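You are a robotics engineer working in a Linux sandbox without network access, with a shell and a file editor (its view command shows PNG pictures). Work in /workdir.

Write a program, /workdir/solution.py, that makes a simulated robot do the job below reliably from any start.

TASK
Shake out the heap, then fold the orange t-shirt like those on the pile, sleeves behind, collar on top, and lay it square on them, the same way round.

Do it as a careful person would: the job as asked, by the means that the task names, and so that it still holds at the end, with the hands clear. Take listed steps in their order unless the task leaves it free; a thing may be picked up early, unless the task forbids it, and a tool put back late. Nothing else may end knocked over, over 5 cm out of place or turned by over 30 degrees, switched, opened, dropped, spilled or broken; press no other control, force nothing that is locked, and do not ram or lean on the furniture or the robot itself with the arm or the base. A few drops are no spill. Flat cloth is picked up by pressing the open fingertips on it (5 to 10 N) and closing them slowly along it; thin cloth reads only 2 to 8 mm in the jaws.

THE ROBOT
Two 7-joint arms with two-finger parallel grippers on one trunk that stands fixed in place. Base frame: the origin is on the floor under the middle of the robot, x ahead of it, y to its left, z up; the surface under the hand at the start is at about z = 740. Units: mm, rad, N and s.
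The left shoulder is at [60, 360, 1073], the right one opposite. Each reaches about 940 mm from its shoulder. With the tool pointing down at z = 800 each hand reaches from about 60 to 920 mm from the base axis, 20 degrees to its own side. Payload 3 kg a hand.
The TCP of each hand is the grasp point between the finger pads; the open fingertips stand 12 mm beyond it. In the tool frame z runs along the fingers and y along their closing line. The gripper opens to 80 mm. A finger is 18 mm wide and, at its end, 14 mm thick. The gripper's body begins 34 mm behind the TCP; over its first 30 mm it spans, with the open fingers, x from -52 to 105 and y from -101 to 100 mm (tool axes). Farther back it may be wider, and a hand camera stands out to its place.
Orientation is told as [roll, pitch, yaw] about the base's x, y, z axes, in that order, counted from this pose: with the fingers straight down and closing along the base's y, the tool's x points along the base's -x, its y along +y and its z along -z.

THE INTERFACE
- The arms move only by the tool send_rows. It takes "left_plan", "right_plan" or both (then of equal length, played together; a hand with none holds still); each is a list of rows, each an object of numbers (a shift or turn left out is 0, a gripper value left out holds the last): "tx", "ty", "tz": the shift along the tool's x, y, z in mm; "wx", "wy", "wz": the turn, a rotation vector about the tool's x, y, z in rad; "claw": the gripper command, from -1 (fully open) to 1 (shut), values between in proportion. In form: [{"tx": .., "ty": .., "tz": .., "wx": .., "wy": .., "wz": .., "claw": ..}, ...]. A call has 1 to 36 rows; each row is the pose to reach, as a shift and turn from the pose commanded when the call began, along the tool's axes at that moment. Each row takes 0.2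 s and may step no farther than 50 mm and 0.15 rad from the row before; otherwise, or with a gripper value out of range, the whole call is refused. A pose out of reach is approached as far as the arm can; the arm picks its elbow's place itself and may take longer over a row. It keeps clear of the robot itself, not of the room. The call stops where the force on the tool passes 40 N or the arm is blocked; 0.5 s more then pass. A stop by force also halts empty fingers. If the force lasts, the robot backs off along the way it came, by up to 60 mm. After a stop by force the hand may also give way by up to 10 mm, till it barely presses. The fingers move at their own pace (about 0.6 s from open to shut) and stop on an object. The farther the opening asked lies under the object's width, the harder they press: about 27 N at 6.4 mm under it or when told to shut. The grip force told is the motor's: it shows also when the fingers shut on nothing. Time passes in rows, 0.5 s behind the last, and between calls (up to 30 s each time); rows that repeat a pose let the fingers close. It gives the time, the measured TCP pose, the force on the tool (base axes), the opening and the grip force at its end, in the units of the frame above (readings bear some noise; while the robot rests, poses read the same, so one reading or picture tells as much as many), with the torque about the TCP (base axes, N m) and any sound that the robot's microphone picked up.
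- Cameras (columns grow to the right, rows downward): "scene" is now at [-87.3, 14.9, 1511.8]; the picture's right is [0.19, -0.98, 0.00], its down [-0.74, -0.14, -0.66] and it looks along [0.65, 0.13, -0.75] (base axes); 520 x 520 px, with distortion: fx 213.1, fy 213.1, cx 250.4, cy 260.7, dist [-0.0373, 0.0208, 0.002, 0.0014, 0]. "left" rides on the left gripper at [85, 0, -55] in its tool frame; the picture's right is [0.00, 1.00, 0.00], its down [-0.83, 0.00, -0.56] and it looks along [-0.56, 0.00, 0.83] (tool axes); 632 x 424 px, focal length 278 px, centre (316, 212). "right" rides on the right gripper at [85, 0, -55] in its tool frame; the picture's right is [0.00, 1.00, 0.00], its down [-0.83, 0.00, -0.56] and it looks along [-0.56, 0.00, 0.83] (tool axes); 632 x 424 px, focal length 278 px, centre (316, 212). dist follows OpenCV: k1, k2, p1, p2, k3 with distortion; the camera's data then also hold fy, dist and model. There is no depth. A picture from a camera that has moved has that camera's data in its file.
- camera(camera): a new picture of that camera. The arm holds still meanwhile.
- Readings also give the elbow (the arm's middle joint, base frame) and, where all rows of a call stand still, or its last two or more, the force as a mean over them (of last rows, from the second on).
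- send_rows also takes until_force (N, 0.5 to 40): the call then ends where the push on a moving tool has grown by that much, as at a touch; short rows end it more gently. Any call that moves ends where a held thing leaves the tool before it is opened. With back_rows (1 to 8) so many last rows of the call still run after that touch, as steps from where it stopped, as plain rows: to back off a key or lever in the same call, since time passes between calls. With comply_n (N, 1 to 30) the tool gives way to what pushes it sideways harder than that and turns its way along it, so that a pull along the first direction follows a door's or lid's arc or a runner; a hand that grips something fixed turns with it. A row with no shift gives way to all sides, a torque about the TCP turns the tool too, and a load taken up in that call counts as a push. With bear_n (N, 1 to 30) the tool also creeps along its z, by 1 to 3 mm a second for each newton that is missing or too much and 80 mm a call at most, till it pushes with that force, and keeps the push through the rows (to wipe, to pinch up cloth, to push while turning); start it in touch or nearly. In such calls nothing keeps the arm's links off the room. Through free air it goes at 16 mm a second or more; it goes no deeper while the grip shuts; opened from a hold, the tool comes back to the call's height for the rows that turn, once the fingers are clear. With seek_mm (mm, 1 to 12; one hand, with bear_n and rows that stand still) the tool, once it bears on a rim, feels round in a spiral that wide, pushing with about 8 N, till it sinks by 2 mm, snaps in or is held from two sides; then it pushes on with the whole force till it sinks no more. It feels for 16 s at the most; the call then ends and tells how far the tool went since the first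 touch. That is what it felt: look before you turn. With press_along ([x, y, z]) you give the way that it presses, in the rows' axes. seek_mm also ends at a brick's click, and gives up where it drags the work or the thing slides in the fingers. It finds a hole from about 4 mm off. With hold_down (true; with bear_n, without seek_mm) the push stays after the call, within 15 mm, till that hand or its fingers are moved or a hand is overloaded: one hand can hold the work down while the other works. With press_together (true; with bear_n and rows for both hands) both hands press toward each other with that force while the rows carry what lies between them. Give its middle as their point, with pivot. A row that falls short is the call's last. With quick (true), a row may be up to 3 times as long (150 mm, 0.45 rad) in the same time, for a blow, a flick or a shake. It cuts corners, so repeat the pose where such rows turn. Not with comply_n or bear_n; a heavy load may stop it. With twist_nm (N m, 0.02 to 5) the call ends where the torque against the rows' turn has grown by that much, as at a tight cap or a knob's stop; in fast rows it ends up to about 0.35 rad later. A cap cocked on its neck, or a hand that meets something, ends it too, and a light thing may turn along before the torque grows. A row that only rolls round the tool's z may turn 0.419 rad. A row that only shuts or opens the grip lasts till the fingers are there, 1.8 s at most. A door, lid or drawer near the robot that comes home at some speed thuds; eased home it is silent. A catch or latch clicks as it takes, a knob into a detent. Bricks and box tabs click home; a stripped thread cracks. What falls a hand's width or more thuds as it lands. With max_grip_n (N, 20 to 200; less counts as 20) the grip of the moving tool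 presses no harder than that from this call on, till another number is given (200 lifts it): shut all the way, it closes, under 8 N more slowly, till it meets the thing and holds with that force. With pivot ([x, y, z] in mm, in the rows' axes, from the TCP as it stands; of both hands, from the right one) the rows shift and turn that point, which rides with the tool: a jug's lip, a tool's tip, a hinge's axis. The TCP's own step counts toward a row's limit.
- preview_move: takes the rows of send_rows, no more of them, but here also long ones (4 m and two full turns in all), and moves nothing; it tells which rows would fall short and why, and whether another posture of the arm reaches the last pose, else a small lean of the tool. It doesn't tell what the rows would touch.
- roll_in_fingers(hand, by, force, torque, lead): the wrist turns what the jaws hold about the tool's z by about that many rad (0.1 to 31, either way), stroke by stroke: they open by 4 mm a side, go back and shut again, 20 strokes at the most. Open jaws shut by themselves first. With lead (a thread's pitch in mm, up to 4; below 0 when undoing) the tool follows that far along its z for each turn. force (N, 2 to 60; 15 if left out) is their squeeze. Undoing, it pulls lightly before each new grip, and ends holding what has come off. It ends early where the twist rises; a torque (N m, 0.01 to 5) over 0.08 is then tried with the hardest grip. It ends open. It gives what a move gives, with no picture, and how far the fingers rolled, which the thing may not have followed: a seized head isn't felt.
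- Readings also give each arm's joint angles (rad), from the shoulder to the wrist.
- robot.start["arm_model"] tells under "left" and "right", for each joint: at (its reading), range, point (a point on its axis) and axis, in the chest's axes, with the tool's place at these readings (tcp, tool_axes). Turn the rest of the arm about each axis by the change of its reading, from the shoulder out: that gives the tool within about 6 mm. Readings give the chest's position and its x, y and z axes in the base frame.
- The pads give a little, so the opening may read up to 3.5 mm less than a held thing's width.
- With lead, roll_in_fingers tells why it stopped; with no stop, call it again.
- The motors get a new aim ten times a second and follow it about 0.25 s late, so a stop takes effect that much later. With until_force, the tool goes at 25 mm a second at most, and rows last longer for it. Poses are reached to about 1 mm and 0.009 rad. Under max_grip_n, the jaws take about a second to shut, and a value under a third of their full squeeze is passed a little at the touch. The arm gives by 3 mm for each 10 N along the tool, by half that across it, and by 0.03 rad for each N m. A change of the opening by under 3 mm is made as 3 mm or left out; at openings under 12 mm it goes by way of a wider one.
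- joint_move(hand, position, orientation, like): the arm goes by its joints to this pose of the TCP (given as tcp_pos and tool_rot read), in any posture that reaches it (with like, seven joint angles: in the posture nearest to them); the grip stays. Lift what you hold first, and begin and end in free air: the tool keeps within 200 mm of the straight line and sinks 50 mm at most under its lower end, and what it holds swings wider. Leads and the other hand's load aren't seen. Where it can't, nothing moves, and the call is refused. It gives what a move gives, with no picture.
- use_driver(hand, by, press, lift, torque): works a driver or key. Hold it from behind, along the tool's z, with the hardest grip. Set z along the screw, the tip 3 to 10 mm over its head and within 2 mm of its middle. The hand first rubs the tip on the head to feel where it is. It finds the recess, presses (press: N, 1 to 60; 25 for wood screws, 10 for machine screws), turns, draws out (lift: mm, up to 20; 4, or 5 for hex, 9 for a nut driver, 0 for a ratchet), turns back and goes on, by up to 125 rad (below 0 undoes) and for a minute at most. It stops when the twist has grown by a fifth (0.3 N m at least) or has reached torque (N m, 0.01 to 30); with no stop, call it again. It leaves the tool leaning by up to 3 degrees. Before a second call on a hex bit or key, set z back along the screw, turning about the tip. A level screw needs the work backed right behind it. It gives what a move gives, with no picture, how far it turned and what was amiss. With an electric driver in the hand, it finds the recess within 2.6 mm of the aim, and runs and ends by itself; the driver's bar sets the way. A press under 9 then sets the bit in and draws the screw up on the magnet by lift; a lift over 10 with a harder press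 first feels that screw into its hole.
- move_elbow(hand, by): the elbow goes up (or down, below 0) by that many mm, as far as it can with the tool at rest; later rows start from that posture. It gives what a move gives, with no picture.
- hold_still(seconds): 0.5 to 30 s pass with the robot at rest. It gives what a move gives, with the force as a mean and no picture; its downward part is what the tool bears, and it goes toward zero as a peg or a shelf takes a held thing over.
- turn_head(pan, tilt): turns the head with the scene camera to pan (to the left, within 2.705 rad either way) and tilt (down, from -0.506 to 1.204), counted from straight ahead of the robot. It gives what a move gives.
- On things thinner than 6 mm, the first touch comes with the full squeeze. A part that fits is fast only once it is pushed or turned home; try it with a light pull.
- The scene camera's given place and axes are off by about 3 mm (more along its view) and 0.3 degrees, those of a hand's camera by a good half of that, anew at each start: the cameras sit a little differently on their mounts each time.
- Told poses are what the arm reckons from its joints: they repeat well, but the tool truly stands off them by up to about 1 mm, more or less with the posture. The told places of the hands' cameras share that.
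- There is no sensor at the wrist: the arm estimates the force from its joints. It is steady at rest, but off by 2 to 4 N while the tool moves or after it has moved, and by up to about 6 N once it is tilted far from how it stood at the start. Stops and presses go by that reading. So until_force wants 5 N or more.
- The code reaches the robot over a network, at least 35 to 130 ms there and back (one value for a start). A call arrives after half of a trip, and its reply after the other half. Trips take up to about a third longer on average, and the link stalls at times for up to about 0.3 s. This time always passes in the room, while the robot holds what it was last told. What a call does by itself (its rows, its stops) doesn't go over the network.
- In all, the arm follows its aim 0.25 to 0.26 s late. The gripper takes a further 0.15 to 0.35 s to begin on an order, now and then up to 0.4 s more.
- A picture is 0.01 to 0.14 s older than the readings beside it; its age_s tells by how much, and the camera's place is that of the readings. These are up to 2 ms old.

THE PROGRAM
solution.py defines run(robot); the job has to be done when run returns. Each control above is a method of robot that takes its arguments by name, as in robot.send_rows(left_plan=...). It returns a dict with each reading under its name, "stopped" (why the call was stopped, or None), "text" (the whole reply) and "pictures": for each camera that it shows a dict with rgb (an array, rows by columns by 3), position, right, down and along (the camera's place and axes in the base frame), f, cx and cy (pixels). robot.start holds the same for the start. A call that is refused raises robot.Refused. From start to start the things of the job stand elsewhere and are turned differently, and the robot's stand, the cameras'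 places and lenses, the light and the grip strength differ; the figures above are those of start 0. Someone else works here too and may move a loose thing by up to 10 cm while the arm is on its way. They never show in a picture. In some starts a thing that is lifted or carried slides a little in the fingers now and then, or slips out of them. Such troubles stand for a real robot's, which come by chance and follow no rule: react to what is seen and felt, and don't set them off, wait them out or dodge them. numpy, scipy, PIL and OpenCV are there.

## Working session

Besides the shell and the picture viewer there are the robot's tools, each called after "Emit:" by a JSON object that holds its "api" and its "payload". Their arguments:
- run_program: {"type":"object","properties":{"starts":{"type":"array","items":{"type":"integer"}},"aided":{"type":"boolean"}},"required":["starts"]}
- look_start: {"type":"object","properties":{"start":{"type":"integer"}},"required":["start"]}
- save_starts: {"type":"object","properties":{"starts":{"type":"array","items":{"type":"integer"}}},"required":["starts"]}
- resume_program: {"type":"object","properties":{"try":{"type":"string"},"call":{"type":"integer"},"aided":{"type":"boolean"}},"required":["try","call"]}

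Start 0 reads:
clock: 0.0
left_tcp_pos: [618.2, 311.7, 1067.7]
left_tool_rot: [0.002, 0.001, 0.002]
left_ft_force: [0.0, 0.0, 0.0]
left_ft_torque: [0.0, 0.0, 0.0]
left_width: 80.0
left_grip_force: 0.0
left_joint angles: [0.093, 0.042, -0.005, 2.025, -0.002, 1.075, 0.089]
left_elbow: [155.2, 352.1, 1385.1]
right_tcp_pos: [611.4, -129.9, 1027.0]
right_tool_rot: [0.0, 0.0, 0.0]
right_ft_force: [0.0, 0.0, 0.0]
right_ft_torque: [0.0, 0.0, 0.0]
right_width: 80.0
right_grip_force: 0.0
right_joint angles: [0.312, 0.188, 0.087, 1.943, -0.019, 1.012, 0.408]
right_elbow: [191.0, -310.0, 1368.0]
chest position: [-0.1, 0.1, 1073.2]
chest axes: [[1.0, 0.0, 0.0], [0.0, 1.0, 0.0], [0.0, 0.0, 1.0]]
head pan, tilt: [0.192, 0.852]
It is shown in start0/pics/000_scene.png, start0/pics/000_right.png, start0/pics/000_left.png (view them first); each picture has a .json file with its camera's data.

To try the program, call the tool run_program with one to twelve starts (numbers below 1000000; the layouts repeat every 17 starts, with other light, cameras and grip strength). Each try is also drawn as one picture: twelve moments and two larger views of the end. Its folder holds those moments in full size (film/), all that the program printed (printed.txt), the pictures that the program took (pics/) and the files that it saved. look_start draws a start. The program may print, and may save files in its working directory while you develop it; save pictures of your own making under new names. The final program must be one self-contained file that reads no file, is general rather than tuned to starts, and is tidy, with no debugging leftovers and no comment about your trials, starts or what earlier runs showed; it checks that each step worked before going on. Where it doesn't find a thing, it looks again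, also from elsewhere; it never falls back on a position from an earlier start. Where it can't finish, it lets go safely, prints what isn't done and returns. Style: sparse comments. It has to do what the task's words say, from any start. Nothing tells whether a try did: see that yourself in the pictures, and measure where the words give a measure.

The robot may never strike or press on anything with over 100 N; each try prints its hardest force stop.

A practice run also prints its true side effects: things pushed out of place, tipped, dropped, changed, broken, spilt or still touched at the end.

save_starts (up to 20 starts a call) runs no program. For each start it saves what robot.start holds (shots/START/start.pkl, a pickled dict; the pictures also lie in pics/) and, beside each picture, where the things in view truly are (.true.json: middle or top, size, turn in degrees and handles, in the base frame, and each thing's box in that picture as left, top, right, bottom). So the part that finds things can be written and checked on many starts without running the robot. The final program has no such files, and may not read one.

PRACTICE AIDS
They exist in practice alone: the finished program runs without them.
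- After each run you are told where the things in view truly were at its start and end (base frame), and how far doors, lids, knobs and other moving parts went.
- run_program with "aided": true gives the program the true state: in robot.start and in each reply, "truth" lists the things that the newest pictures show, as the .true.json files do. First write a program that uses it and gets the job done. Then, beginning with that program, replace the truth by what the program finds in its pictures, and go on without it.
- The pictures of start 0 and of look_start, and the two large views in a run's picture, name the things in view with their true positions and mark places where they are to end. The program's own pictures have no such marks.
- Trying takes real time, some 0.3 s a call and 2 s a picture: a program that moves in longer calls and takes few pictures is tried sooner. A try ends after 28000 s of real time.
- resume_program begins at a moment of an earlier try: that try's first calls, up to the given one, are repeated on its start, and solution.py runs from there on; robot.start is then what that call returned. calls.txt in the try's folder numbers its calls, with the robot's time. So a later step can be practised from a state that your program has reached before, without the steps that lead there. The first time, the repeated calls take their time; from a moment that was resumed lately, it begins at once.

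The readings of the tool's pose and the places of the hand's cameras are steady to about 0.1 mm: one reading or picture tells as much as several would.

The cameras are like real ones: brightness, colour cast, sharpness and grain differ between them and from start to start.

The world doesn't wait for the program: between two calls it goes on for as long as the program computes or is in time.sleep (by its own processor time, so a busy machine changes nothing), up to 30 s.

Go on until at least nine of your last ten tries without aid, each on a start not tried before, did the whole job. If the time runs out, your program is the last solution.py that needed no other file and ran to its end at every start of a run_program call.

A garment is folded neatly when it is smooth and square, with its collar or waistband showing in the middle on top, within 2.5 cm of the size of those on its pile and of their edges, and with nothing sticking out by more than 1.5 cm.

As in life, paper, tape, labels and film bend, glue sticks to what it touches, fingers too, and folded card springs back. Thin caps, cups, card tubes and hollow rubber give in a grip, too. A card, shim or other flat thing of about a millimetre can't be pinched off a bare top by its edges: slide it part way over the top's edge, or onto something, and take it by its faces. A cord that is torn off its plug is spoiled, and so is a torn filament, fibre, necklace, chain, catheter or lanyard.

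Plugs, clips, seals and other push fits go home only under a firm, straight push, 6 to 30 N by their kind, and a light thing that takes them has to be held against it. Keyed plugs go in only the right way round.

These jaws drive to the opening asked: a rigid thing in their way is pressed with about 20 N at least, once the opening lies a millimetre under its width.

```bash
cd /workdir; ls -laR . | head -50; cat start0/pics/*.json; nproc; free -g; python3 -c "import sys, numpy, scipy, cv2; print(sys.version, numpy.__version__, scipy.__version__, cv2.__version__)"
```

```text
.:
total 16
drwxr-xr-x  4 agent agent 4096 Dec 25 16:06 .
drwxr-xr-x 22 root  root  4096 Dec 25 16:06 ..
drwxr-xr-x  2 agent agent 4096 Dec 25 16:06 pics
drwxr-xr-x  3 agent agent 4096 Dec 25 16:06 start0

./pics:
total 8
drwxr-xr-x 2 agent agent 4096 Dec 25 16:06 .
drwxr-xr-x 4 agent agent 4096 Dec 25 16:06 ..

./start0:
total 12
drwxr-xr-x 3 agent agent 4096 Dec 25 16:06 .
drwxr-xr-x 4 agent agent 4096 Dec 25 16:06 ..
drwxr-xr-x 2 agent agent 4096 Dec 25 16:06 pics

./start0/pics:
total 1172
drwxr-xr-x 2 agent agent   4096 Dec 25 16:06 .
drwxr-xr-x 3 agent agent   4096 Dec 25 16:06 ..
-rw-r--r-- 1 agent agent    191 Jan  1  1970 000_left.json
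-rw-r--r-- 1 agent agent 373446 Jan  1  1970 000_left.png
-rw-r--r-- 1 agent agent    190 Jan  1  1970 000_right.json
-rw-r--r-- 1 agent agent 404061 Jan  1  1970 000_right.png
-rw-r--r-- 1 agent agent    269 Jan  1  1970 000_scene.json
-rw-r--r-- 1 agent agent 395462 Jan  1  1970 000_scene.png
{"position": [533.7, 312.3, 1123.1], "right": [-0.0014, 1.0, 0.0012], "down": [0.8279, 0.0006, 0.561], "along": [0.561, 0.0017, -0.8279], "f": 277.5, "cx": 316.0, "cy": 212.0, "age_s": 0.035}{"position": [527.2, -130.1, 1082.5], "right": [0.0, 1.0, -0.0005], "down": [0.8271, 0.0003, 0.562], "along": [0.562, -0.0004, -0.8271], "f": 277.5, "cx": 316.0, "cy": 212.0, "age_s": 0.045}{"position": [-87.3, 14.9, 1511.8], "right": [0.191, -0.9816, 0.0], "down": [-0.738, -0.1436, -0.6593], "along": [0.6472, 0.1259, -0.7519], "f": 213.1, "cx": 250.4, "cy": 260.7, "fy": 213.1, "dist": [-0.0373, 0.0208, 0.002, 0.0014, 0], "model": "radial", "age_s": 0.04}2
               total        used        free      shared  buff/cache   available
Mem:               3           0           3           0           0           3
Swap:              0           0           0
3.13.15 (main, Aug  5 2026, 12:25:43) [GCC 15.3.0] 2.3.5 1.16.1 4.12.0
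```

View /workdir/start0/pics/000_scene.png

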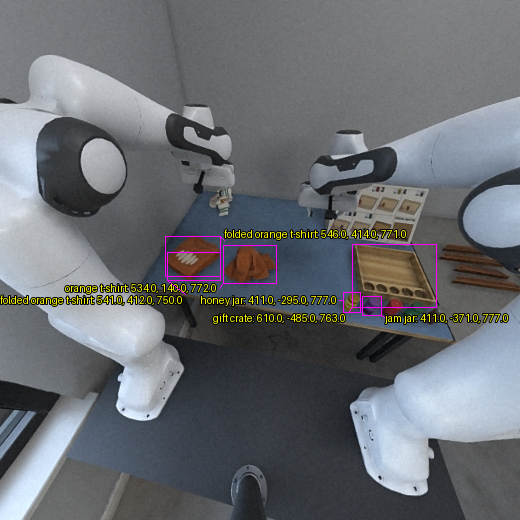

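View /workdir/start0/pics/000_right.png

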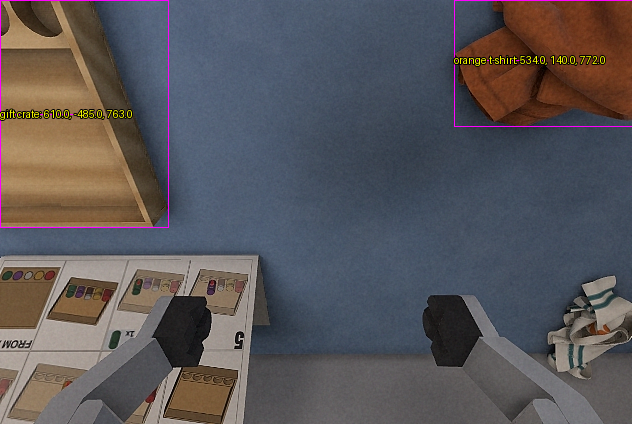

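View /workdir/start0/pics/000_left.png

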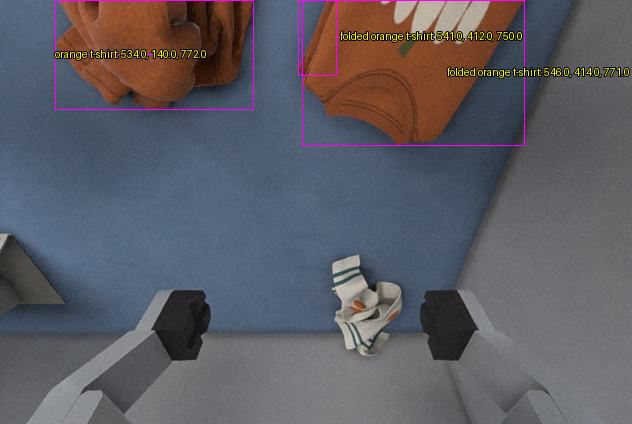

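Emit:
{"api": "save_starts", "payload": {"starts": [0,1,2,3,4,5,6,7,8,9,10,11,12,13,14,15,16]}}

```text
shots/0: start.pkl, pics/000_scene.true.json, pics/000_right.true.json, pics/000_left.true.json
shots/1: start.pkl, pics/000_scene.true.json, pics/000_right.true.json, pics/000_left.true.json
shots/2: start.pkl, pics/000_scene.true.json, pics/000_right.true.json, pics/000_left.true.json
shots/3: start.pkl, pics/000_scene.true.json, pics/000_right.true.json, pics/000_left.true.json
shots/4: start.pkl, pics/000_scene.true.json, pics/000_right.true.json, pics/000_left.true.json
shots/5: start.pkl, pics/000_scene.true.json, pics/000_right.true.json, pics/000_left.true.json
shots/6: start.pkl, pics/000_scene.true.json, pics/000_right.true.json, pics/000_left.true.json
shots/7: start.pkl, pics/000_scene.true.json, pics/000_right.true.json, pics/000_left.true.json
shots/8: start.pkl, pics/000_scene.true.json, pics/000_right.true.json, pics/000_left.true.json
shots/9: start.pkl, pics/000_scene.true.json, pics/000_right.true.json, pics/000_left.true.json
shots/10: start.pkl, pics/000_scene.true.json, pics/000_right.true.json, pics/000_left.true.json
shots/11: start.pkl, pics/000_scene.true.json, pics/000_right.true.json, pics/000_left.true.json
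shots/12: start.pkl, pics/000_scene.true.json, pics/000_right.true.json, pics/000_left.true.json
shots/13: start.pkl, pics/000_scene.true.json, pics/000_right.true.json, pics/000_left.true.json
shots/14: start.pkl, pics/000_scene.true.json, pics/000_right.true.json, pics/000_left.true.json
shots/15: start.pkl, pics/000_scene.true.json, pics/000_right.true.json, pics/000_left.true.json
shots/16: start.pkl, pics/000_scene.true.json, pics/000_right.true.json, pics/000_left.true.json
```

Emit:
{"api": "look_start", "payload": {"start": 1}}

```text
clock: 0.0
left_tcp_pos: [471.6, 454.5, 1009.8]
left_tool_rot: [0.0, 0.0, -0.002]
left_ft_force: [0.0, 0.0, 0.0]
left_ft_torque: [0.0, 0.0, 0.0]
left_width: 79.9
left_grip_force: 0.1
left_joint angles: [-0.255, -0.297, 0.028, 2.562, 0.01, 0.876, -0.236]
left_elbow: [48.1, 354.1, 1399.1]
right_tcp_pos: [521.8, -23.3, 1013.4]
right_tool_rot: [0.0, 0.0, 0.0]
right_ft_force: [0.0, 0.0, 0.0]
right_ft_torque: [0.0, 0.0, 0.0]
right_width: 79.9
right_grip_force: 0.0
right_joint angles: [0.546, 0.131, 0.086, 2.058, -0.014, 0.953, 0.641]
right_elbow: [161.0, -289.9, 1376.0]
chest position: [0.1, 0.1, 1073.0]
chest axes: [[1.0, -0.0002, 0.0], [0.0002, 1.0, 0.0], [0.0, 0.0, 1.0]]
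head pan, tilt: [0.106, 0.932]
pictures: runs/002_start1/pics/000_scene.png, runs/002_start1/pics/000_right.png, runs/002_start1/pics/000_left.png
```

```bash
cd /workdir; cat shots/0/pics/000_scene.true.json; echo; python3 -c "
import pickle
d=pickle.load(open('shots/0/start.pkl','rb'))
for k,v in d.items():
    if k=='pictures':
        for c,p in v.items(): print(c,{a:(b if a!='rgb' else b.shape) for a,b in p.items()})
    else: print(k,':',v)
"
python3 -c "
import json
for s in range(17):
    d=json.load(open(f'shots/{s}/pics/000_scene.true.json'))
    print(s)
    for t in (d if isinstance(d,list) else d.get('things',d)): print('   ',t)
"
```

```text
{"time_s": 0.0, "things": [{"name": "orange t-shirt", "centre": [534.0, 140.0, 772.0], "corners": [[620.0, 74.0, 742.0], [489.0, 254.0, 743.0], [449.0, 214.0, 744.0], [552.0, 14.0, 748.0]], "top_z": 851.0, "own_corners": [[456.0, 155.0, 741.0], [528.0, 145.0, 741.0], [558.0, 33.0, 741.0], [499.0, 228.0, 741.0]], "lies_open": 0.21, "neck": [610.0, 98.0, 745.0], "box": [223, 245, 276, 283]}, {"name": "folded orange t-shirt", "centre": [546.0, 414.0, 771.0], "size": [189.0, 229.0, 21.0], "yaw": -113.0, "tilt": 0, "foot_top_z": [761.0, 782.0], "box": [165, 236, 220, 276]}, {"name": "folded orange t-shirt", "centre": [541.0, 412.0, 750.0], "size": [189.0, 229.0, 21.0], "yaw": -116.0, "tilt": 0, "foot_top_z": [738.0, 762.0], "box": [167, 252, 220, 280]}, {"name": "honey jar", "centre": [411.0, -295.0, 777.0], "size": [42.0, 42.0, 74.0], "yaw": 0.0, "tilt": 0, "foot_top_z": [740.0, 814.0], "box": [343, 292, 360, 312]}, {"name": "jam jar", "centre": [411.0, -371.0, 777.0], "size": [42.0, 42.0, 74.0], "yaw": 0.0, "tilt": 0, "foot_top_z": [740.0, 814.0], "box": [362, 296, 381, 315]}, {"name": "gift crate", "centre": [610.0, -485.0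, 763.0], "size": [276.0, 276.0, 46.0], "yaw": -90.0, "tilt": 0, "foot_top_z": [740.0, 786.0], "box": [352, 244, 436, 307]}]}
stopped : None
text : clock: 0.0
left_tcp_pos: [618.2, 311.7, 1067.7]
left_tool_rot: [0.002, 0.001, 0.002]
left_ft_force: [0.0, 0.0, 0.0]
left_ft_torque: [0.0, 0.0, 0.0]
left_width: 80.0
left_grip_force: 0.0
left_joint angles: [0.093, 0.042, -0.005, 2.025, -0.002, 1.075, 0.089]
left_elbow: [155.2, 352.1, 1385.1]
right_tcp_pos: [611.4, -129.9, 1027.0]
right_tool_rot: [0.0, 0.0, 0.0]
right_ft_force: [0.0, 0.0, 0.0]
right_ft_torque: [0.0, 0.0, 0.0]
right_width: 80.0
right_grip_force: 0.0
right_joint angles: [0.312, 0.188, 0.087, 1.943, -0.019, 1.012, 0.408]
right_elbow: [191.0, -310.0, 1368.0]
chest position: [-0.1, 0.1, 1073.2]
chest axes: [[1.0, 0.0, 0.0], [0.0, 1.0, 0.0], [0.0, 0.0, 1.0]]
head pan, tilt: [0.192, 0.852]
clock : 0.0
left_tcp_pos : [618.2, 311.7, 1067.7]
left_tool_rot : [0.002, 0.001, 0.002]
left_ft_force : [0.0, 0.0, 0.0]
left_ft_torque : [0.0, 0.0, 0.0]
left_width : 80.0
left_grip_force : 0.0
left_joint angles : [0.093, 0.042, -0.005, 2.025, -0.002, 1.075, 0.089]
left_elbow : [155.2, 352.1, 1385.1]
right_tcp_pos : [611.4, -129.9, 1027.0]
right_tool_rot : [0.0, 0.0, 0.0]
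right_ft_force : [0.0, 0.0, 0.0]
right_ft_torque : [0.0, 0.0, 0.0]
right_width : 80.0
right_grip_force : 0.0
right_joint angles : [0.312, 0.188, 0.087, 1.943, -0.019, 1.012, 0.408]
right_elbow : [191.0, -310.0, 1368.0]
chest position : [-0.1, 0.1, 1073.2]
chest axes : [[1.0, 0.0, 0.0], [0.0, 1.0, 0.0], [0.0, 0.0, 1.0]]
head pan, tilt : [0.192, 0.852]
scene {'position': array([ -87.3,   14.9, 1511.8]), 'right': array([ 0.191 , -0.9816,  0.    ]), 'down': array([-0.738 , -0.1436, -0.6593]), 'along': array([ 0.6472,  0.1259, -0.7519]), 'f': 213.1, 'cx': 250.4, 'cy': 260.7, 'fy': 213.1, 'dist': array([-0.0373,  0.0208,  0.002 ,  0.0014,  0.    ]), 'model': 'radial', 'age_s': 0.04, 'rgb': (520, 520, 3)}
right {'position': array([ 527.2, -130.1, 1082.5]), 'right': array([ 0.e+00,  1.e+00, -5.e-04]), 'down': array([8.271e-01, 3.000e-04, 5.620e-01]), 'along': array([ 5.620e-01, -4.000e-04, -8.271e-01]), 'f': 277.5, 'cx': 316.0, 'cy': 212.0, 'age_s': 0.045, 'rgb': (424, 632, 3)}
left {'position': array([ 533.7,  312.3, 1123.1]), 'right': array([-0.0014,  1.    ,  0.0012]), 'down': array([8.279e-01, 6.000e-04, 5.610e-01]), 'along': array([ 0.561 ,  0.0017, -0.8279]), 'f': 277.5, 'cx': 316.0, 'cy': 212.0, 'age_s': 0.035, 'rgb': (424, 632, 3)}
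arm_model : {'left': {'at': [0.09233, 0.04241, -0.00559, 2.02511, -0.00175, 1.07582, 0.08901], 'range': [[-2.86234, 2.86234], [-1.72788, 1.72788], [-2.86234, 2.86234], [0.10472, 3.03687], [-2.86234, 2.86234], [-0.57596, 3.12414], [-3.64774, 2.07694]], 'point': [[60.0, 360.0, 0.0], [60.0, 360.0, 0.0], [73.3, 358.8, 315.7], [155.4, 351.6, 312.2], [530.9, 319.0, 201.8], [530.9, 319.0, 201.8], [618.4, 311.6, 94.6]], 'axis': [[0.0, 0.0, -1.0], [0.0921, 0.9957, 0.0], [-0.0422, 0.0039, -0.9991], [0.0866, 0.9962, 0.0002], [-0.8759, 0.076, 0.4765], [0.0874, 0.9962, 0.0018], [0.0015, -0.002, 1.0]], 'slides': [False, False, False, False, False, False, False], 'tcp': [618.3, 311.8, -5.4], 'tool_axes': [[-1.0, -0.0015, 0.0015], [-0.0015, 1.0, 0.002], [-0.0015, 0.002, -1.0]]}, 'right': {'at': [0.31259, 0.18919, 0.08692, 1.94203, -0.01902, 1.01159, 0.40806], 'range': [[-2.86234, 2.86234], [-1.72788, 1.72788], [-2.86234, 2.86234], [0.10472, 3.03687], [-2.86234, 2.86234], [-0.57596, 3.12414], [-3.64774, 2.07694]], 'point': [[60.0, -360.0, 0.0], [60.0, -360.0, 0.0], [116.5, -341.7, 310.4], [191.1, -310.1, 294.9], [530.6, -165.0, 161.0], [530.6, -165.0, 161.0], [611.4, -130.0, 53.9]], 'axis': [[0.0, 0.0, 1.0], [-0.3076, 0.9515, 0.0], [0.1789, 0.0578, 0.9822], [-0.3875, 0.9217, 0.0163], [0.7778, 0.3364, -0.5309], [-0.3969, 0.9179, 0.0002], [-0.0005, 0.0, -1.0]], 'slides': [False, False, False, False, False, False, False], 'tcp': [611.3, -130.0, -46.1], 'tool_axes': [[-1.0, 0.0, 0.0005], [0.0, 1.0, 0.0], [-0.0005, 0.0, -1.0]]}}
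0
    {'name': 'orange t-shirt', 'centre': [534.0, 140.0, 772.0], 'corners': [[620.0, 74.0, 742.0], [489.0, 254.0, 743.0], [449.0, 214.0, 744.0], [552.0, 14.0, 748.0]], 'top_z': 851.0, 'own_corners': [[456.0, 155.0, 741.0], [528.0, 145.0, 741.0], [558.0, 33.0, 741.0], [499.0, 228.0, 741.0]], 'lies_open': 0.21, 'neck': [610.0, 98.0, 745.0], 'box': [223, 245, 276, 283]}
    {'name': 'folded orange t-shirt', 'centre': [546.0, 414.0, 771.0], 'size': [189.0, 229.0, 21.0], 'yaw': -113.0, 'tilt': 0, 'foot_top_z': [761.0, 782.0], 'box': [165, 236, 220, 276]}
    {'name': 'folded orange t-shirt', 'centre': [541.0, 412.0, 750.0], 'size': [189.0, 229.0, 21.0], 'yaw': -116.0, 'tilt': 0, 'foot_top_z': [738.0, 762.0], 'box': [167, 252, 220, 280]}
    {'name': 'honey jar', 'centre': [411.0, -295.0, 777.0], 'size': [42.0, 42.0, 74.0], 'yaw': 0.0, 'tilt': 0, 'foot_top_z': [740.0, 814.0], 'box': [343, 292, 360, 312]}
    {'name': 'jam jar', 'centre': [411.0, -371.0, 777.0], 'size': [42.0, 42.0, 74.0], 'yaw': 0.0, 'tilt': 0, 'foot_top_z': [740.0, 814.0], 'box': [362, 296, 381, 315]}
    {'name': 'gift crate', 'centre': [610.0, -485.0, 763.0], 'size': [276.0, 276.0, 46.0], 'yaw': -90.0, 'tilt': 0, 'foot_top_z': [740.0, 786.0], 'box': [352, 244, 436, 307]}
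1
    {'name': 'orange t-shirt', 'centre': [482.0, 195.0, 772.0], 'corners': [[574.0, 137.0, 742.0], [426.0, 303.0, 743.0], [389.0, 259.0, 744.0], [513.0, 71.0, 748.0]], 'top_z': 851.0, 'own_corners': [[403.0, 201.0, 741.0], [476.0, 199.0, 741.0], [518.0, 90.0, 741.0], [439.0, 279.0, 741.0]], 'lies_open': 0.21, 'neck': [562.0, 161.0, 745.0], 'box': [195, 232, 250, 274]}
    {'name': 'folded orange t-shirt', 'centre': [546.0, 477.0, 771.0], 'size': [189.0, 229.0, 21.0], 'yaw': -108.0, 'tilt': 0, 'foot_top_z': [761.0, 782.0], 'box': [135, 218, 191, 260]}
    {'name': 'folded orange t-shirt', 'centre': [542.0, 471.0, 750.0], 'size': [189.0, 229.0, 21.0], 'yaw': -111.0, 'tilt': 0, 'foot_top_z': [738.0, 762.0], 'box': [137, 232, 193, 264]}
    {'name': 'honey jar', 'centre': [311.0, -245.0, 777.0], 'size': [42.0, 42.0, 74.0], 'yaw': 0.0, 'tilt': 0, 'foot_top_z': [740.0, 814.0], 'box': [321, 287, 339, 306]}
    {'name': 'jam jar', 'centre': [311.0, -321.0, 777.0], 'size': [42.0, 42.0, 74.0], 'yaw': 0.0, 'tilt': 0, 'foot_top_z': [740.0, 814.0], 'box': [342, 288, 361, 307]}
2
    {'name': 'orange t-shirt', 'centre': [673.0, 88.0, 772.0], 'corners': [[776.0, 56.0, 742.0], [591.0, 179.0, 743.0], [567.0, 128.0, 744.0], [734.0, -23.0, 748.0]], 'top_z': 851.0, 'own_corners': [[595.0, 75.0, 741.0], [666.0, 91.0, 741.0], [733.0, -4.0, 741.0], [610.0, 159.0, 741.0]], 'lies_open': 0.2, 'neck': [759.0, 75.0, 745.0], 'box': [239, 244, 288, 284]}
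    {'name': 'folded orange t-shirt', 'centre': [716.0, 283.0, 771.0], 'size': [189.0, 229.0, 21.0], 'yaw': -90.0, 'tilt': 0, 'foot_top_z': [761.0, 782.0], 'box': [198, 235, 245, 270]}
    {'name': 'folded orange t-shirt', 'centre': [715.0, 273.0, 750.0], 'size': [189.0, 229.0, 21.0], 'yaw': -93.0, 'tilt': 0, 'foot_top_z': [738.0, 762.0], 'box': [199, 245, 247, 275]}
    {'name': 'honey jar', 'centre': [511.0, -345.0, 777.0], 'size': [42.0, 42.0, 74.0], 'yaw': 0.0, 'tilt': 0, 'foot_top_z': [740.0, 814.0], 'box': [364, 295, 383, 316]}
    {'name': 'jam jar', 'centre': [511.0, -421.0, 777.0], 'size': [42.0, 42.0, 74.0], 'yaw': 0.0, 'tilt': 0, 'foot_top_z': [740.0, 814.0], 'box': [385, 298, 405, 319]}
3
    {'name': 'orange t-shirt', 'centre': [514.0, 79.0, 772.0], 'corners': [[617.0, 45.0, 742.0], [434.0, 171.0, 743.0], [409.0, 120.0, 744.0], [573.0, -33.0, 748.0]], 'top_z': 851.0, 'own_corners': [[436.0, 67.0, 741.0], [507.0, 82.0, 741.0], [573.0, -14.0, 741.0], [452.0, 151.0, 741.0]], 'lies_open': 0.21, 'neck': [600.0, 65.0, 745.0], 'box': [245, 243, 303, 289]}
    {'name': 'honey jar', 'centre': [411.0, -345.0, 777.0], 'size': [42.0, 42.0, 74.0], 'yaw': 0.0, 'tilt': 0, 'foot_top_z': [740.0, 814.0], 'box': [380, 299, 402, 320]}
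    {'name': 'folded orange t-shirt', 'centre': [644.0, 292.0, 771.0], 'size': [189.0, 229.0, 21.0], 'yaw': -111.0, 'tilt': 0, 'foot_top_z': [761.0, 782.0], 'box': [202, 215, 260, 257]}
    {'name': 'folded orange t-shirt', 'centre': [639.0, 288.0, 750.0], 'size': [189.0, 229.0, 21.0], 'yaw': -113.0, 'tilt': 0, 'foot_top_z': [738.0, 762.0], 'box': [202, 234, 260, 262]}
    {'name': 'jam jar', 'centre': [411.0, -421.0, 777.0], 'size': [42.0, 42.0, 74.0], 'yaw': 0.0, 'tilt': 0, 'foot_top_z': [740.0, 814.0], 'box': [402, 304, 427, 325]}
4
    {'name': 'orange t-shirt', 'centre': [702.0, 152.0, 772.0], 'corners': [[806.0, 122.0, 742.0], [618.0, 242.0, 743.0], [595.0, 190.0, 744.0], [765.0, 42.0, 748.0]], 'top_z': 851.0, 'own_corners': [[624.0, 138.0, 741.0], [695.0, 155.0, 741.0], [764.0, 61.0, 741.0], [637.0, 222.0, 741.0]], 'lies_open': 0.21, 'neck': [788.0, 141.0, 745.0], 'box': [178, 243, 231, 289]}
    {'name': 'honey jar', 'centre': [561.0, -295.0, 777.0], 'size': [42.0, 42.0, 74.0], 'yaw': 0.0, 'tilt': 0, 'foot_top_z': [740.0, 814.0], 'box': [315, 274, 331, 295]}
    {'name': 'jam jar', 'centre': [561.0, -371.0, 777.0], 'size': [42.0, 42.0, 74.0], 'yaw': 0.0, 'tilt': 0, 'foot_top_z': [740.0, 814.0], 'box': [336, 273, 351, 295]}
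    {'name': 'pillar candle', 'centre': [561.0, -447.0, 781.0], 'size': [43.0, 43.0, 82.0], 'yaw': 0.0, 'tilt': 0, 'foot_top_z': [740.0, 822.0], 'box': [355, 273, 372, 294]}
5
    {'name': 'orange t-shirt', 'centre': [598.0, 320.0, 772.0], 'corners': [[688.0, 259.0, 742.0], [545.0, 429.0, 743.0], [507.0, 387.0, 744.0], [625.0, 195.0, 748.0]], 'top_z': 851.0, 'own_corners': [[519.0, 329.0, 741.0], [592.0, 324.0, 741.0], [630.0, 214.0, 741.0], [557.0, 405.0, 741.0]], 'lies_open': 0.2, 'neck': [676.0, 283.0, 745.0], 'box': [203, 257, 261, 298]}
    {'name': 'folded orange t-shirt', 'centre': [581.0, 595.0, 771.0], 'size': [189.0, 229.0, 21.0], 'yaw': -71.0, 'tilt': 0, 'foot_top_z': [761.0, 782.0], 'box': [148, 251, 196, 286]}
    {'name': 'honey jar', 'centre': [461.0, -95.0, 777.0], 'size': [42.0, 42.0, 74.0], 'yaw': 0.0, 'tilt': 0, 'foot_top_z': [740.0, 814.0], 'box': [320, 316, 337, 338]}
    {'name': 'folded orange t-shirt', 'centre': [583.0, 589.0, 750.0], 'size': [189.0, 229.0, 21.0], 'yaw': -73.0, 'tilt': 0, 'foot_top_z': [738.0, 762.0], 'box': [150, 257, 198, 290]}
    {'name': 'jam jar', 'centre': [461.0, -171.0, 777.0], 'size': [42.0, 42.0, 74.0], 'yaw': 0.0, 'tilt': 0, 'foot_top_z': [740.0, 814.0], 'box': [342, 322, 360, 344]}
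    {'name': 'pillar candle', 'centre': [461.0, -247.0, 781.0], 'size': [43.0, 43.0, 82.0], 'yaw': 0.0, 'tilt': 0, 'foot_top_z': [740.0, 822.0], 'box': [365, 327, 385, 351]}
6
    {'name': 'orange t-shirt', 'centre': [690.0, 148.0, 772.0], 'corners': [[787.0, 99.0, 742.0], [624.0, 251.0, 743.0], [592.0, 204.0, 744.0], [733.0, 28.0, 748.0]], 'top_z': 851.0, 'own_corners': [[611.0, 147.0, 741.0], [684.0, 152.0, 741.0], [735.0, 47.0, 741.0], [639.0, 227.0, 741.0]], 'lies_open': 0.2, 'neck': [773.0, 122.0, 745.0], 'box': [200, 213, 250, 251]}
    {'name': 'honey jar', 'centre': [561.0, -295.0, 777.0], 'size': [42.0, 42.0, 74.0], 'yaw': 0.0, 'tilt': 0, 'foot_top_z': [740.0, 814.0], 'box': [321, 245, 335, 264]}
    {'name': 'folded orange t-shirt', 'centre': [665.0, 428.0, 771.0], 'size': [189.0, 229.0, 21.0], 'yaw': -91.0, 'tilt': 0, 'foot_top_z': [761.0, 782.0], 'box': [135, 218, 186, 254]}
    {'name': 'folded orange t-shirt', 'centre': [664.0, 418.0, 750.0], 'size': [189.0, 229.0, 21.0], 'yaw': -94.0, 'tilt': 0, 'foot_top_z': [738.0, 762.0], 'box': [137, 225, 188, 258]}
    {'name': 'jam jar', 'centre': [561.0, -371.0, 777.0], 'size': [42.0, 42.0, 74.0], 'yaw': 0.0, 'tilt': 0, 'foot_top_z': [740.0, 814.0], 'box': [339, 245, 355, 264]}
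    {'name': 'pillar candle', 'centre': [561.0, -447.0, 781.0], 'size': [43.0, 43.0, 82.0], 'yaw': 0.0, 'tilt': 0, 'foot_top_z': [740.0, 822.0], 'box': [356, 246, 374, 265]}
    {'name': 'tea tin', 'centre': [561.0, -523.0, 780.0], 'size': [43.0, 43.0, 80.0], 'yaw': 0.0, 'tilt': 0, 'foot_top_z': [740.0, 820.0], 'box': [375, 245, 394, 265]}
    {'name': 'gift crate', 'centre': [760.0, -485.0, 763.0], 'size': [276.0, 276.0, 46.0], 'yaw': -90.0, 'tilt': 0, 'foot_top_z': [740.0, 786.0], 'box': [326, 203, 403, 252]}
7
    {'name': 'orange t-shirt', 'centre': [475.0, 85.0, 772.0], 'corners': [[562.0, 21.0, 742.0], [427.0, 198.0, 743.0], [388.0, 157.0, 744.0], [496.0, -40.0, 748.0]], 'top_z': 851.0, 'own_corners': [[397.0, 98.0, 741.0], [469.0, 90.0, 741.0], [502.0, -22.0, 741.0], [438.0, 172.0, 741.0]], 'lies_open': 0.2, 'neck': [552.0, 45.0, 745.0], 'box': [261, 278, 325, 323]}
    {'name': 'folded orange t-shirt', 'centre': [452.0, 345.0, 771.0], 'size': [189.0, 229.0, 21.0], 'yaw': -74.0, 'tilt': 0, 'foot_top_z': [761.0, 782.0], 'box': [202, 265, 253, 310]}
    {'name': 'folded orange t-shirt', 'centre': [454.0, 341.0, 750.0], 'size': [189.0, 229.0, 21.0], 'yaw': -76.0, 'tilt': 0, 'foot_top_z': [738.0, 762.0], 'box': [204, 274, 255, 315]}
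8
    {'name': 'orange t-shirt', 'centre': [618.0, 128.0, 772.0], 'corners': [[727.0, 127.0, 742.0], [513.0, 190.0, 743.0], [505.0, 134.0, 744.0], [709.0, 39.0, 748.0]], 'top_z': 851.0, 'own_corners': [[547.0, 92.0, 741.0], [610.0, 128.0, 741.0], [703.0, 57.0, 741.0], [537.0, 176.0, 741.0]], 'lies_open': 0.2, 'neck': [704.0, 140.0, 745.0], 'box': [180, 257, 224, 300]}
    {'name': 'honey jar', 'centre': [511.0, -295.0, 777.0], 'size': [42.0, 42.0, 74.0], 'yaw': 0.0, 'tilt': 0, 'foot_top_z': [740.0, 814.0], 'box': [298, 275, 311, 294]}
    {'name': 'jam jar', 'centre': [511.0, -371.0, 777.0], 'size': [42.0, 42.0, 74.0], 'yaw': 0.0, 'tilt': 0, 'foot_top_z': [740.0, 814.0], 'box': [315, 274, 330, 293]}
    {'name': 'folded orange t-shirt', 'centre': [733.0, 329.0, 771.0], 'size': [189.0, 229.0, 21.0], 'yaw': -76.0, 'tilt': 0, 'foot_top_z': [761.0, 782.0], 'box': [136, 244, 180, 281]}
    {'name': 'pillar candle', 'centre': [511.0, -447.0, 781.0], 'size': [43.0, 43.0, 82.0], 'yaw': 0.0, 'tilt': 0, 'foot_top_z': [740.0, 822.0], 'box': [333, 272, 348, 292]}
    {'name': 'folded orange t-shirt', 'centre': [735.0, 327.0, 750.0], 'size': [189.0, 229.0, 21.0], 'yaw': -78.0, 'tilt': 0, 'foot_top_z': [738.0, 762.0], 'box': [141, 247, 181, 284]}
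9
    {'name': 'orange t-shirt', 'centre': [750.0, 128.0, 772.0], 'corners': [[821.0, 46.0, 742.0], [727.0, 248.0, 743.0], [680.0, 217.0, 744.0], [743.0, 1.0, 748.0]], 'top_z': 851.0, 'own_corners': [[676.0, 157.0, 741.0], [745.0, 134.0, 741.0], [753.0, 18.0, 741.0], [732.0, 221.0, 741.0]], 'lies_open': 0.2, 'neck': [816.0, 72.0, 745.0], 'box': [209, 193, 262, 230]}
    {'name': 'honey jar', 'centre': [561.0, -295.0, 777.0], 'size': [42.0, 42.0, 74.0], 'yaw': 0.0, 'tilt': 0, 'foot_top_z': [740.0, 814.0], 'box': [326, 237, 342, 257]}
    {'name': 'jam jar', 'centre': [561.0, -371.0, 777.0], 'size': [42.0, 42.0, 74.0], 'yaw': 0.0, 'tilt': 0, 'foot_top_z': [740.0, 814.0], 'box': [345, 238, 361, 257]}
    {'name': 'pillar candle', 'centre': [561.0, -447.0, 781.0], 'size': [43.0, 43.0, 82.0], 'yaw': 0.0, 'tilt': 0, 'foot_top_z': [740.0, 822.0], 'box': [363, 239, 381, 258]}
    {'name': 'tea tin', 'centre': [561.0, -523.0, 780.0], 'size': [43.0, 43.0, 80.0], 'yaw': 0.0, 'tilt': 0, 'foot_top_z': [740.0, 820.0], 'box': [381, 239, 401, 259]}
    {'name': 'gift crate', 'centre': [760.0, -485.0, 763.0], 'size': [276.0, 276.0, 46.0], 'yaw': -90.0, 'tilt': 0, 'foot_top_z': [740.0, 786.0], 'box': [332, 195, 411, 246]}
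10
    {'name': 'orange t-shirt', 'centre': [657.0, 37.0, 772.0], 'corners': [[746.0, -24.0, 742.0], [605.0, 148.0, 743.0], [567.0, 106.0, 744.0], [682.0, -87.0, 748.0]], 'top_z': 851.0, 'own_corners': [[578.0, 48.0, 741.0], [651.0, 42.0, 741.0], [687.0, -69.0, 741.0], [617.0, 123.0, 741.0]], 'lies_open': 0.21, 'neck': [735.0, 0.0, 745.0], 'box': [220, 241, 281, 287]}
    {'name': 'honey jar', 'centre': [461.0, -345.0, 777.0], 'size': [42.0, 42.0, 74.0], 'yaw': 0.0, 'tilt': 0, 'foot_top_z': [740.0, 814.0], 'box': [352, 295, 371, 318]}
    {'name': 'jam jar', 'centre': [461.0, -421.0, 777.0], 'size': [42.0, 42.0, 74.0], 'yaw': 0.0, 'tilt': 0, 'foot_top_z': [740.0, 814.0], 'box': [374, 296, 395, 319]}
    {'name': 'folded orange t-shirt', 'centre': [712.0, 342.0, 771.0], 'size': [189.0, 229.0, 21.0], 'yaw': -75.0, 'tilt': 0, 'foot_top_z': [761.0, 782.0], 'box': [153, 234, 198, 273]}
    {'name': 'folded orange t-shirt', 'centre': [714.0, 340.0, 750.0], 'size': [189.0, 229.0, 21.0], 'yaw': -78.0, 'tilt': 0, 'foot_top_z': [738.0, 762.0], 'box': [156, 239, 200, 277]}
    {'name': 'pillar candle', 'centre': [461.0, -497.0, 781.0], 'size': [43.0, 43.0, 82.0], 'yaw': 0.0, 'tilt': 0, 'foot_top_z': [740.0, 822.0], 'box': [396, 296, 419, 320]}
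    {'name': 'gift crate', 'centre': [660.0, -535.0, 763.0], 'size': [276.0, 276.0, 46.0], 'yaw': -90.0, 'tilt': 0, 'foot_top_z': [740.0, 786.0], 'box': [351, 240, 453, 302]}
    {'name': 'tea tin', 'centre': [461.0, -573.0, 780.0], 'size': [43.0, 43.0, 80.0], 'yaw': 0.0, 'tilt': 0, 'foot_top_z': [740.0, 820.0], 'box': [419, 296, 443, 321]}
11
    {'name': 'orange t-shirt', 'centre': [564.0, 153.0, 772.0], 'corners': [[656.0, 95.0, 742.0], [508.0, 261.0, 743.0], [471.0, 217.0, 744.0], [595.0, 29.0, 748.0]], 'top_z': 851.0, 'own_corners': [[485.0, 159.0, 741.0], [558.0, 157.0, 741.0], [599.0, 48.0, 741.0], [521.0, 237.0, 741.0]], 'lies_open': 0.21, 'neck': [644.0, 119.0, 745.0], 'box': [229, 241, 287, 283]}
    {'name': 'folded orange t-shirt', 'centre': [614.0, 395.0, 771.0], 'size': [189.0, 229.0, 21.0], 'yaw': -79.0, 'tilt': 0, 'foot_top_z': [761.0, 782.0], 'box': [186, 228, 230, 262]}
    {'name': 'folded orange t-shirt', 'centre': [616.0, 393.0, 750.0], 'size': [189.0, 229.0, 21.0], 'yaw': -82.0, 'tilt': 0, 'foot_top_z': [738.0, 762.0], 'box': [186, 235, 233, 267]}
    {'name': 'honey jar', 'centre': [411.0, -295.0, 777.0], 'size': [42.0, 42.0, 74.0], 'yaw': 0.0, 'tilt': 0, 'foot_top_z': [740.0, 814.0], 'box': [361, 304, 382, 325]}
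    {'name': 'jam jar', 'centre': [411.0, -371.0, 777.0], 'size': [42.0, 42.0, 74.0], 'yaw': 0.0, 'tilt': 0, 'foot_top_z': [740.0, 814.0], 'box': [383, 309, 405, 330]}
    {'name': 'gift crate', 'centre': [610.0, -485.0, 763.0], 'size': [276.0, 276.0, 46.0], 'yaw': -90.0, 'tilt': 0, 'foot_top_z': [740.0, 786.0], 'box': [374, 250, 469, 325]}
12
    {'name': 'orange t-shirt', 'centre': [626.0, 102.0, 772.0], 'corners': [[710.0, 33.0, 742.0], [585.0, 217.0, 743.0], [543.0, 178.0, 744.0], [641.0, -24.0, 748.0]], 'top_z': 851.0, 'own_corners': [[549.0, 119.0, 741.0], [621.0, 107.0, 741.0], [647.0, -6.0, 741.0], [594.0, 191.0, 741.0]], 'lies_open': 0.2, 'neck': [701.0, 58.0, 745.0], 'box': [198, 212, 265, 260]}
    {'name': 'folded orange t-shirt', 'centre': [615.0, 331.0, 771.0], 'size': [189.0, 229.0, 21.0], 'yaw': -96.0, 'tilt': 0, 'foot_top_z': [761.0, 782.0], 'box': [136, 214, 198, 262]}
    {'name': 'folded orange t-shirt', 'centre': [612.0, 317.0, 750.0], 'size': [189.0, 229.0, 21.0], 'yaw': -99.0, 'tilt': 0, 'foot_top_z': [738.0, 762.0], 'box': [137, 226, 201, 268]}
    {'name': 'honey jar', 'centre': [411.0, -295.0, 777.0], 'size': [42.0, 42.0, 74.0], 'yaw': 0.0, 'tilt': 0, 'foot_top_z': [740.0, 814.0], 'box': [341, 276, 361, 300]}
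    {'name': 'jam jar', 'centre': [411.0, -371.0, 777.0], 'size': [42.0, 42.0, 74.0], 'yaw': 0.0, 'tilt': 0, 'foot_top_z': [740.0, 814.0], 'box': [364, 277, 386, 300]}
    {'name': 'gift crate', 'centre': [610.0, -485.0, 763.0], 'size': [276.0, 276.0, 46.0], 'yaw': -90.0, 'tilt': 0, 'foot_top_z': [740.0, 786.0], 'box': [345, 215, 449, 283]}
    {'name': 'leaflet', 'centre': [934.0, -435.0, 873.0], 'size': [420.0, 193.0, 265.0], 'yaw': -90.0, 'tilt': 0, 'foot_top_z': [740.0, 1005.0], 'box': [308, 132, 431, 211]}
    {'name': 'pillar candle', 'centre': [411.0, -447.0, 781.0], 'size': [43.0, 43.0, 82.0], 'yaw': 0.0, 'tilt': 0, 'foot_top_z': [740.0, 822.0], 'box': [387, 278, 411, 302]}
13
    {'name': 'orange t-shirt', 'centre': [636.0, 65.0, 772.0], 'corners': [[736.0, 24.0, 742.0], [562.0, 163.0, 743.0], [534.0, 114.0, 744.0], [686.0, -51.0, 748.0]], 'top_z': 851.0, 'own_corners': [[557.0, 59.0, 741.0], [629.0, 69.0, 741.0], [688.0, -32.0, 741.0], [579.0, 141.0, 741.0]], 'lies_open': 0.21, 'neck': [720.0, 45.0, 745.0], 'box': [230, 294, 283, 338]}
    {'name': 'honey jar', 'centre': [411.0, -345.0, 777.0], 'size': [42.0, 42.0, 74.0], 'yaw': 0.0, 'tilt': 0, 'foot_top_z': [740.0, 814.0], 'box': [365, 360, 385, 386]}
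    {'name': 'folded orange t-shirt', 'centre': [561.0, 269.0, 771.0], 'size': [189.0, 229.0, 21.0], 'yaw': -72.0, 'tilt': 0, 'foot_top_z': [761.0, 782.0], 'box': [180, 304, 228, 351]}
    {'name': 'folded orange t-shirt', 'centre': [563.0, 265.0, 750.0], 'size': [189.0, 229.0, 21.0], 'yaw': -75.0, 'tilt': 0, 'foot_top_z': [738.0, 762.0], 'box': [183, 310, 229, 355]}
    {'name': 'jam jar', 'centre': [411.0, -421.0, 777.0], 'size': [42.0, 42.0, 74.0], 'yaw': 0.0, 'tilt': 0, 'foot_top_z': [740.0, 814.0], 'box': [388, 363, 410, 387]}
    {'name': 'pillar candle', 'centre': [411.0, -497.0, 781.0], 'size': [43.0, 43.0, 82.0], 'yaw': 0.0, 'tilt': 0, 'foot_top_z': [740.0, 822.0], 'box': [412, 365, 437, 390]}
    {'name': 'gift crate', 'centre': [610.0, -535.0, 763.0], 'size': [276.0, 276.0, 46.0], 'yaw': -90.0, 'tilt': 0, 'foot_top_z': [740.0, 786.0], 'box': [361, 301, 471, 371]}
14
    {'name': 'orange t-shirt', 'centre': [635.0, 208.0, 772.0], 'corners': [[719.0, 138.0, 742.0], [595.0, 323.0, 743.0], [553.0, 285.0, 744.0], [649.0, 81.0, 748.0]], 'top_z': 851.0, 'own_corners': [[558.0, 226.0, 741.0], [630.0, 213.0, 741.0], [656.0, 100.0, 741.0], [604.0, 297.0, 741.0]], 'lies_open': 0.21, 'neck': [710.0, 163.0, 745.0], 'box': [197, 270, 253, 309]}
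    {'name': 'honey jar', 'centre': [461.0, -245.0, 777.0], 'size': [42.0, 42.0, 74.0], 'yaw': 0.0, 'tilt': 0, 'foot_top_z': [740.0, 814.0], 'box': [328, 320, 345, 342]}
    {'name': 'jam jar', 'centre': [461.0, -321.0, 777.0], 'size': [42.0, 42.0, 74.0], 'yaw': 0.0, 'tilt': 0, 'foot_top_z': [740.0, 814.0], 'box': [349, 323, 366, 344]}
    {'name': 'folded orange t-shirt', 'centre': [669.0, 507.0, 771.0], 'size': [189.0, 229.0, 21.0], 'yaw': -90.0, 'tilt': 0, 'foot_top_z': [761.0, 782.0], 'box': [137, 264, 188, 298]}
    {'name': 'gift crate', 'centre': [660.0, -435.0, 763.0], 'size': [276.0, 276.0, 46.0], 'yaw': -90.0, 'tilt': 0, 'foot_top_z': [740.0, 786.0], 'box': [334, 271, 422, 331]}
    {'name': 'folded orange t-shirt', 'centre': [668.0, 498.0, 750.0], 'size': [189.0, 229.0, 21.0], 'yaw': -92.0, 'tilt': 0, 'foot_top_z': [738.0, 762.0], 'box': [138, 271, 190, 302]}
    {'name': 'pillar candle', 'centre': [461.0, -397.0, 781.0], 'size': [43.0, 43.0, 82.0], 'yaw': 0.0, 'tilt': 0, 'foot_top_z': [740.0, 822.0], 'box': [369, 324, 389, 346]}
    {'name': 'leaflet', 'centre': [984.0, -385.0, 873.0], 'size': [420.0, 193.0, 265.0], 'yaw': -90.0, 'tilt': 0, 'foot_top_z': [740.0, 1005.0], 'box': [304, 208, 399, 270]}
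    {'name': 'tea tin', 'centre': [461.0, -473.0, 780.0], 'size': [43.0, 43.0, 80.0], 'yaw': 0.0, 'tilt': 0, 'foot_top_z': [740.0, 820.0], 'box': [390, 325, 412, 348]}
15
    {'name': 'orange t-shirt', 'centre': [709.0, 128.0, 772.0], 'corners': [[815.0, 103.0, 742.0], [621.0, 212.0, 743.0], [601.0, 159.0, 744.0], [778.0, 21.0, 748.0]], 'top_z': 851.0, 'own_corners': [[632.0, 108.0, 741.0], [702.0, 130.0, 741.0], [776.0, 40.0, 741.0], [641.0, 193.0, 741.0]], 'lies_open': 0.2, 'neck': [796.0, 121.0, 745.0], 'box': [247, 246, 291, 281]}
    {'name': 'honey jar', 'centre': [561.0, -295.0, 777.0], 'size': [42.0, 42.0, 74.0], 'yaw': 0.0, 'tilt': 0, 'foot_top_z': [740.0, 814.0], 'box': [355, 293, 372, 311]}
    {'name': 'jam jar', 'centre': [561.0, -371.0, 777.0], 'size': [42.0, 42.0, 74.0], 'yaw': 0.0, 'tilt': 0, 'foot_top_z': [740.0, 814.0], 'box': [374, 296, 392, 315]}
    {'name': 'folded orange t-shirt', 'centre': [804.0, 327.0, 771.0], 'size': [189.0, 229.0, 21.0], 'yaw': -107.0, 'tilt': 0, 'foot_top_z': [761.0, 782.0], 'box': [211, 231, 257, 262]}
    {'name': 'pillar candle', 'centre': [561.0, -447.0, 781.0], 'size': [43.0, 43.0, 82.0], 'yaw': 0.0, 'tilt': 0, 'foot_top_z': [740.0, 822.0], 'box': [393, 299, 413, 319]}
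    {'name': 'folded orange t-shirt', 'centre': [799.0, 320.0, 750.0], 'size': [189.0, 229.0, 21.0], 'yaw': -109.0, 'tilt': 0, 'foot_top_z': [738.0, 762.0], 'box': [212, 244, 258, 266]}
16
    {'name': 'orange t-shirt', 'centre': [530.0, 96.0, 772.0], 'corners': [[607.0, 19.0, 742.0], [499.0, 214.0, 743.0], [454.0, 179.0, 744.0], [533.0, -32.0, 748.0]], 'top_z': 851.0, 'own_corners': [[454.0, 119.0, 741.0], [525.0, 101.0, 741.0], [542.0, -14.0, 741.0], [506.0, 187.0, 741.0]], 'lies_open': 0.21, 'neck': [601.0, 45.0, 745.0], 'box': [218, 282, 287, 331]}
    {'name': 'folded orange t-shirt', 'centre': [649.0, 344.0, 771.0], 'size': [189.0, 229.0, 21.0], 'yaw': -122.0, 'tilt': 0, 'foot_top_z': [761.0, 782.0], 'box': [163, 256, 227, 301]}
    {'name': 'folded orange t-shirt', 'centre': [642.0, 341.0, 750.0], 'size': [189.0, 229.0, 21.0], 'yaw': -125.0, 'tilt': 0, 'foot_top_z': [738.0, 762.0], 'box': [164, 278, 228, 306]}
    {'name': 'honey jar', 'centre': [411.0, -345.0, 777.0], 'size': [42.0, 42.0, 74.0], 'yaw': 0.0, 'tilt': 0, 'foot_top_z': [740.0, 814.0], 'box': [375, 337, 398, 362]}
    {'name': 'jam jar', 'centre': [411.0, -421.0, 777.0], 'size': [42.0, 42.0, 74.0], 'yaw': 0.0, 'tilt': 0, 'foot_top_z': [740.0, 814.0], 'box': [400, 340, 424, 366]}
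    {'name': 'pillar candle', 'centre': [411.0, -497.0, 781.0], 'size': [43.0, 43.0, 82.0], 'yaw': 0.0, 'tilt': 0, 'foot_top_z': [740.0, 822.0], 'box': [425, 344, 452, 369]}
    {'name': 'gift crate', 'centre': [610.0, -535.0, 763.0], 'size': [276.0, 276.0, 46.0], 'yaw': -90.0, 'tilt': 0, 'foot_top_z': [740.0, 786.0], 'box': [377, 275, 490, 352]}
```

```bash
cd /workdir; mkdir -p v; python3 -c "
from PIL import Image, ImageDraw
for g,ss in enumerate([range(0,6),range(6,12),range(12,17)]):
    W=Image.new('RGB',(3*640,2*480))
    for i,s in enumerate(ss):
        im=Image.open(f'shots/{s}/pics/000_scene.png').crop((100,140,420,380)).resize((640,480),Image.LANCZOS)
        ImageDraw.Draw(im).text((5,5),str(s),fill='yellow')
        W.paste(im,((i%3)*640,(i//3)*480))
    W.save(f'v/scenes{g}.png')
"
```

```text
(no output)
```

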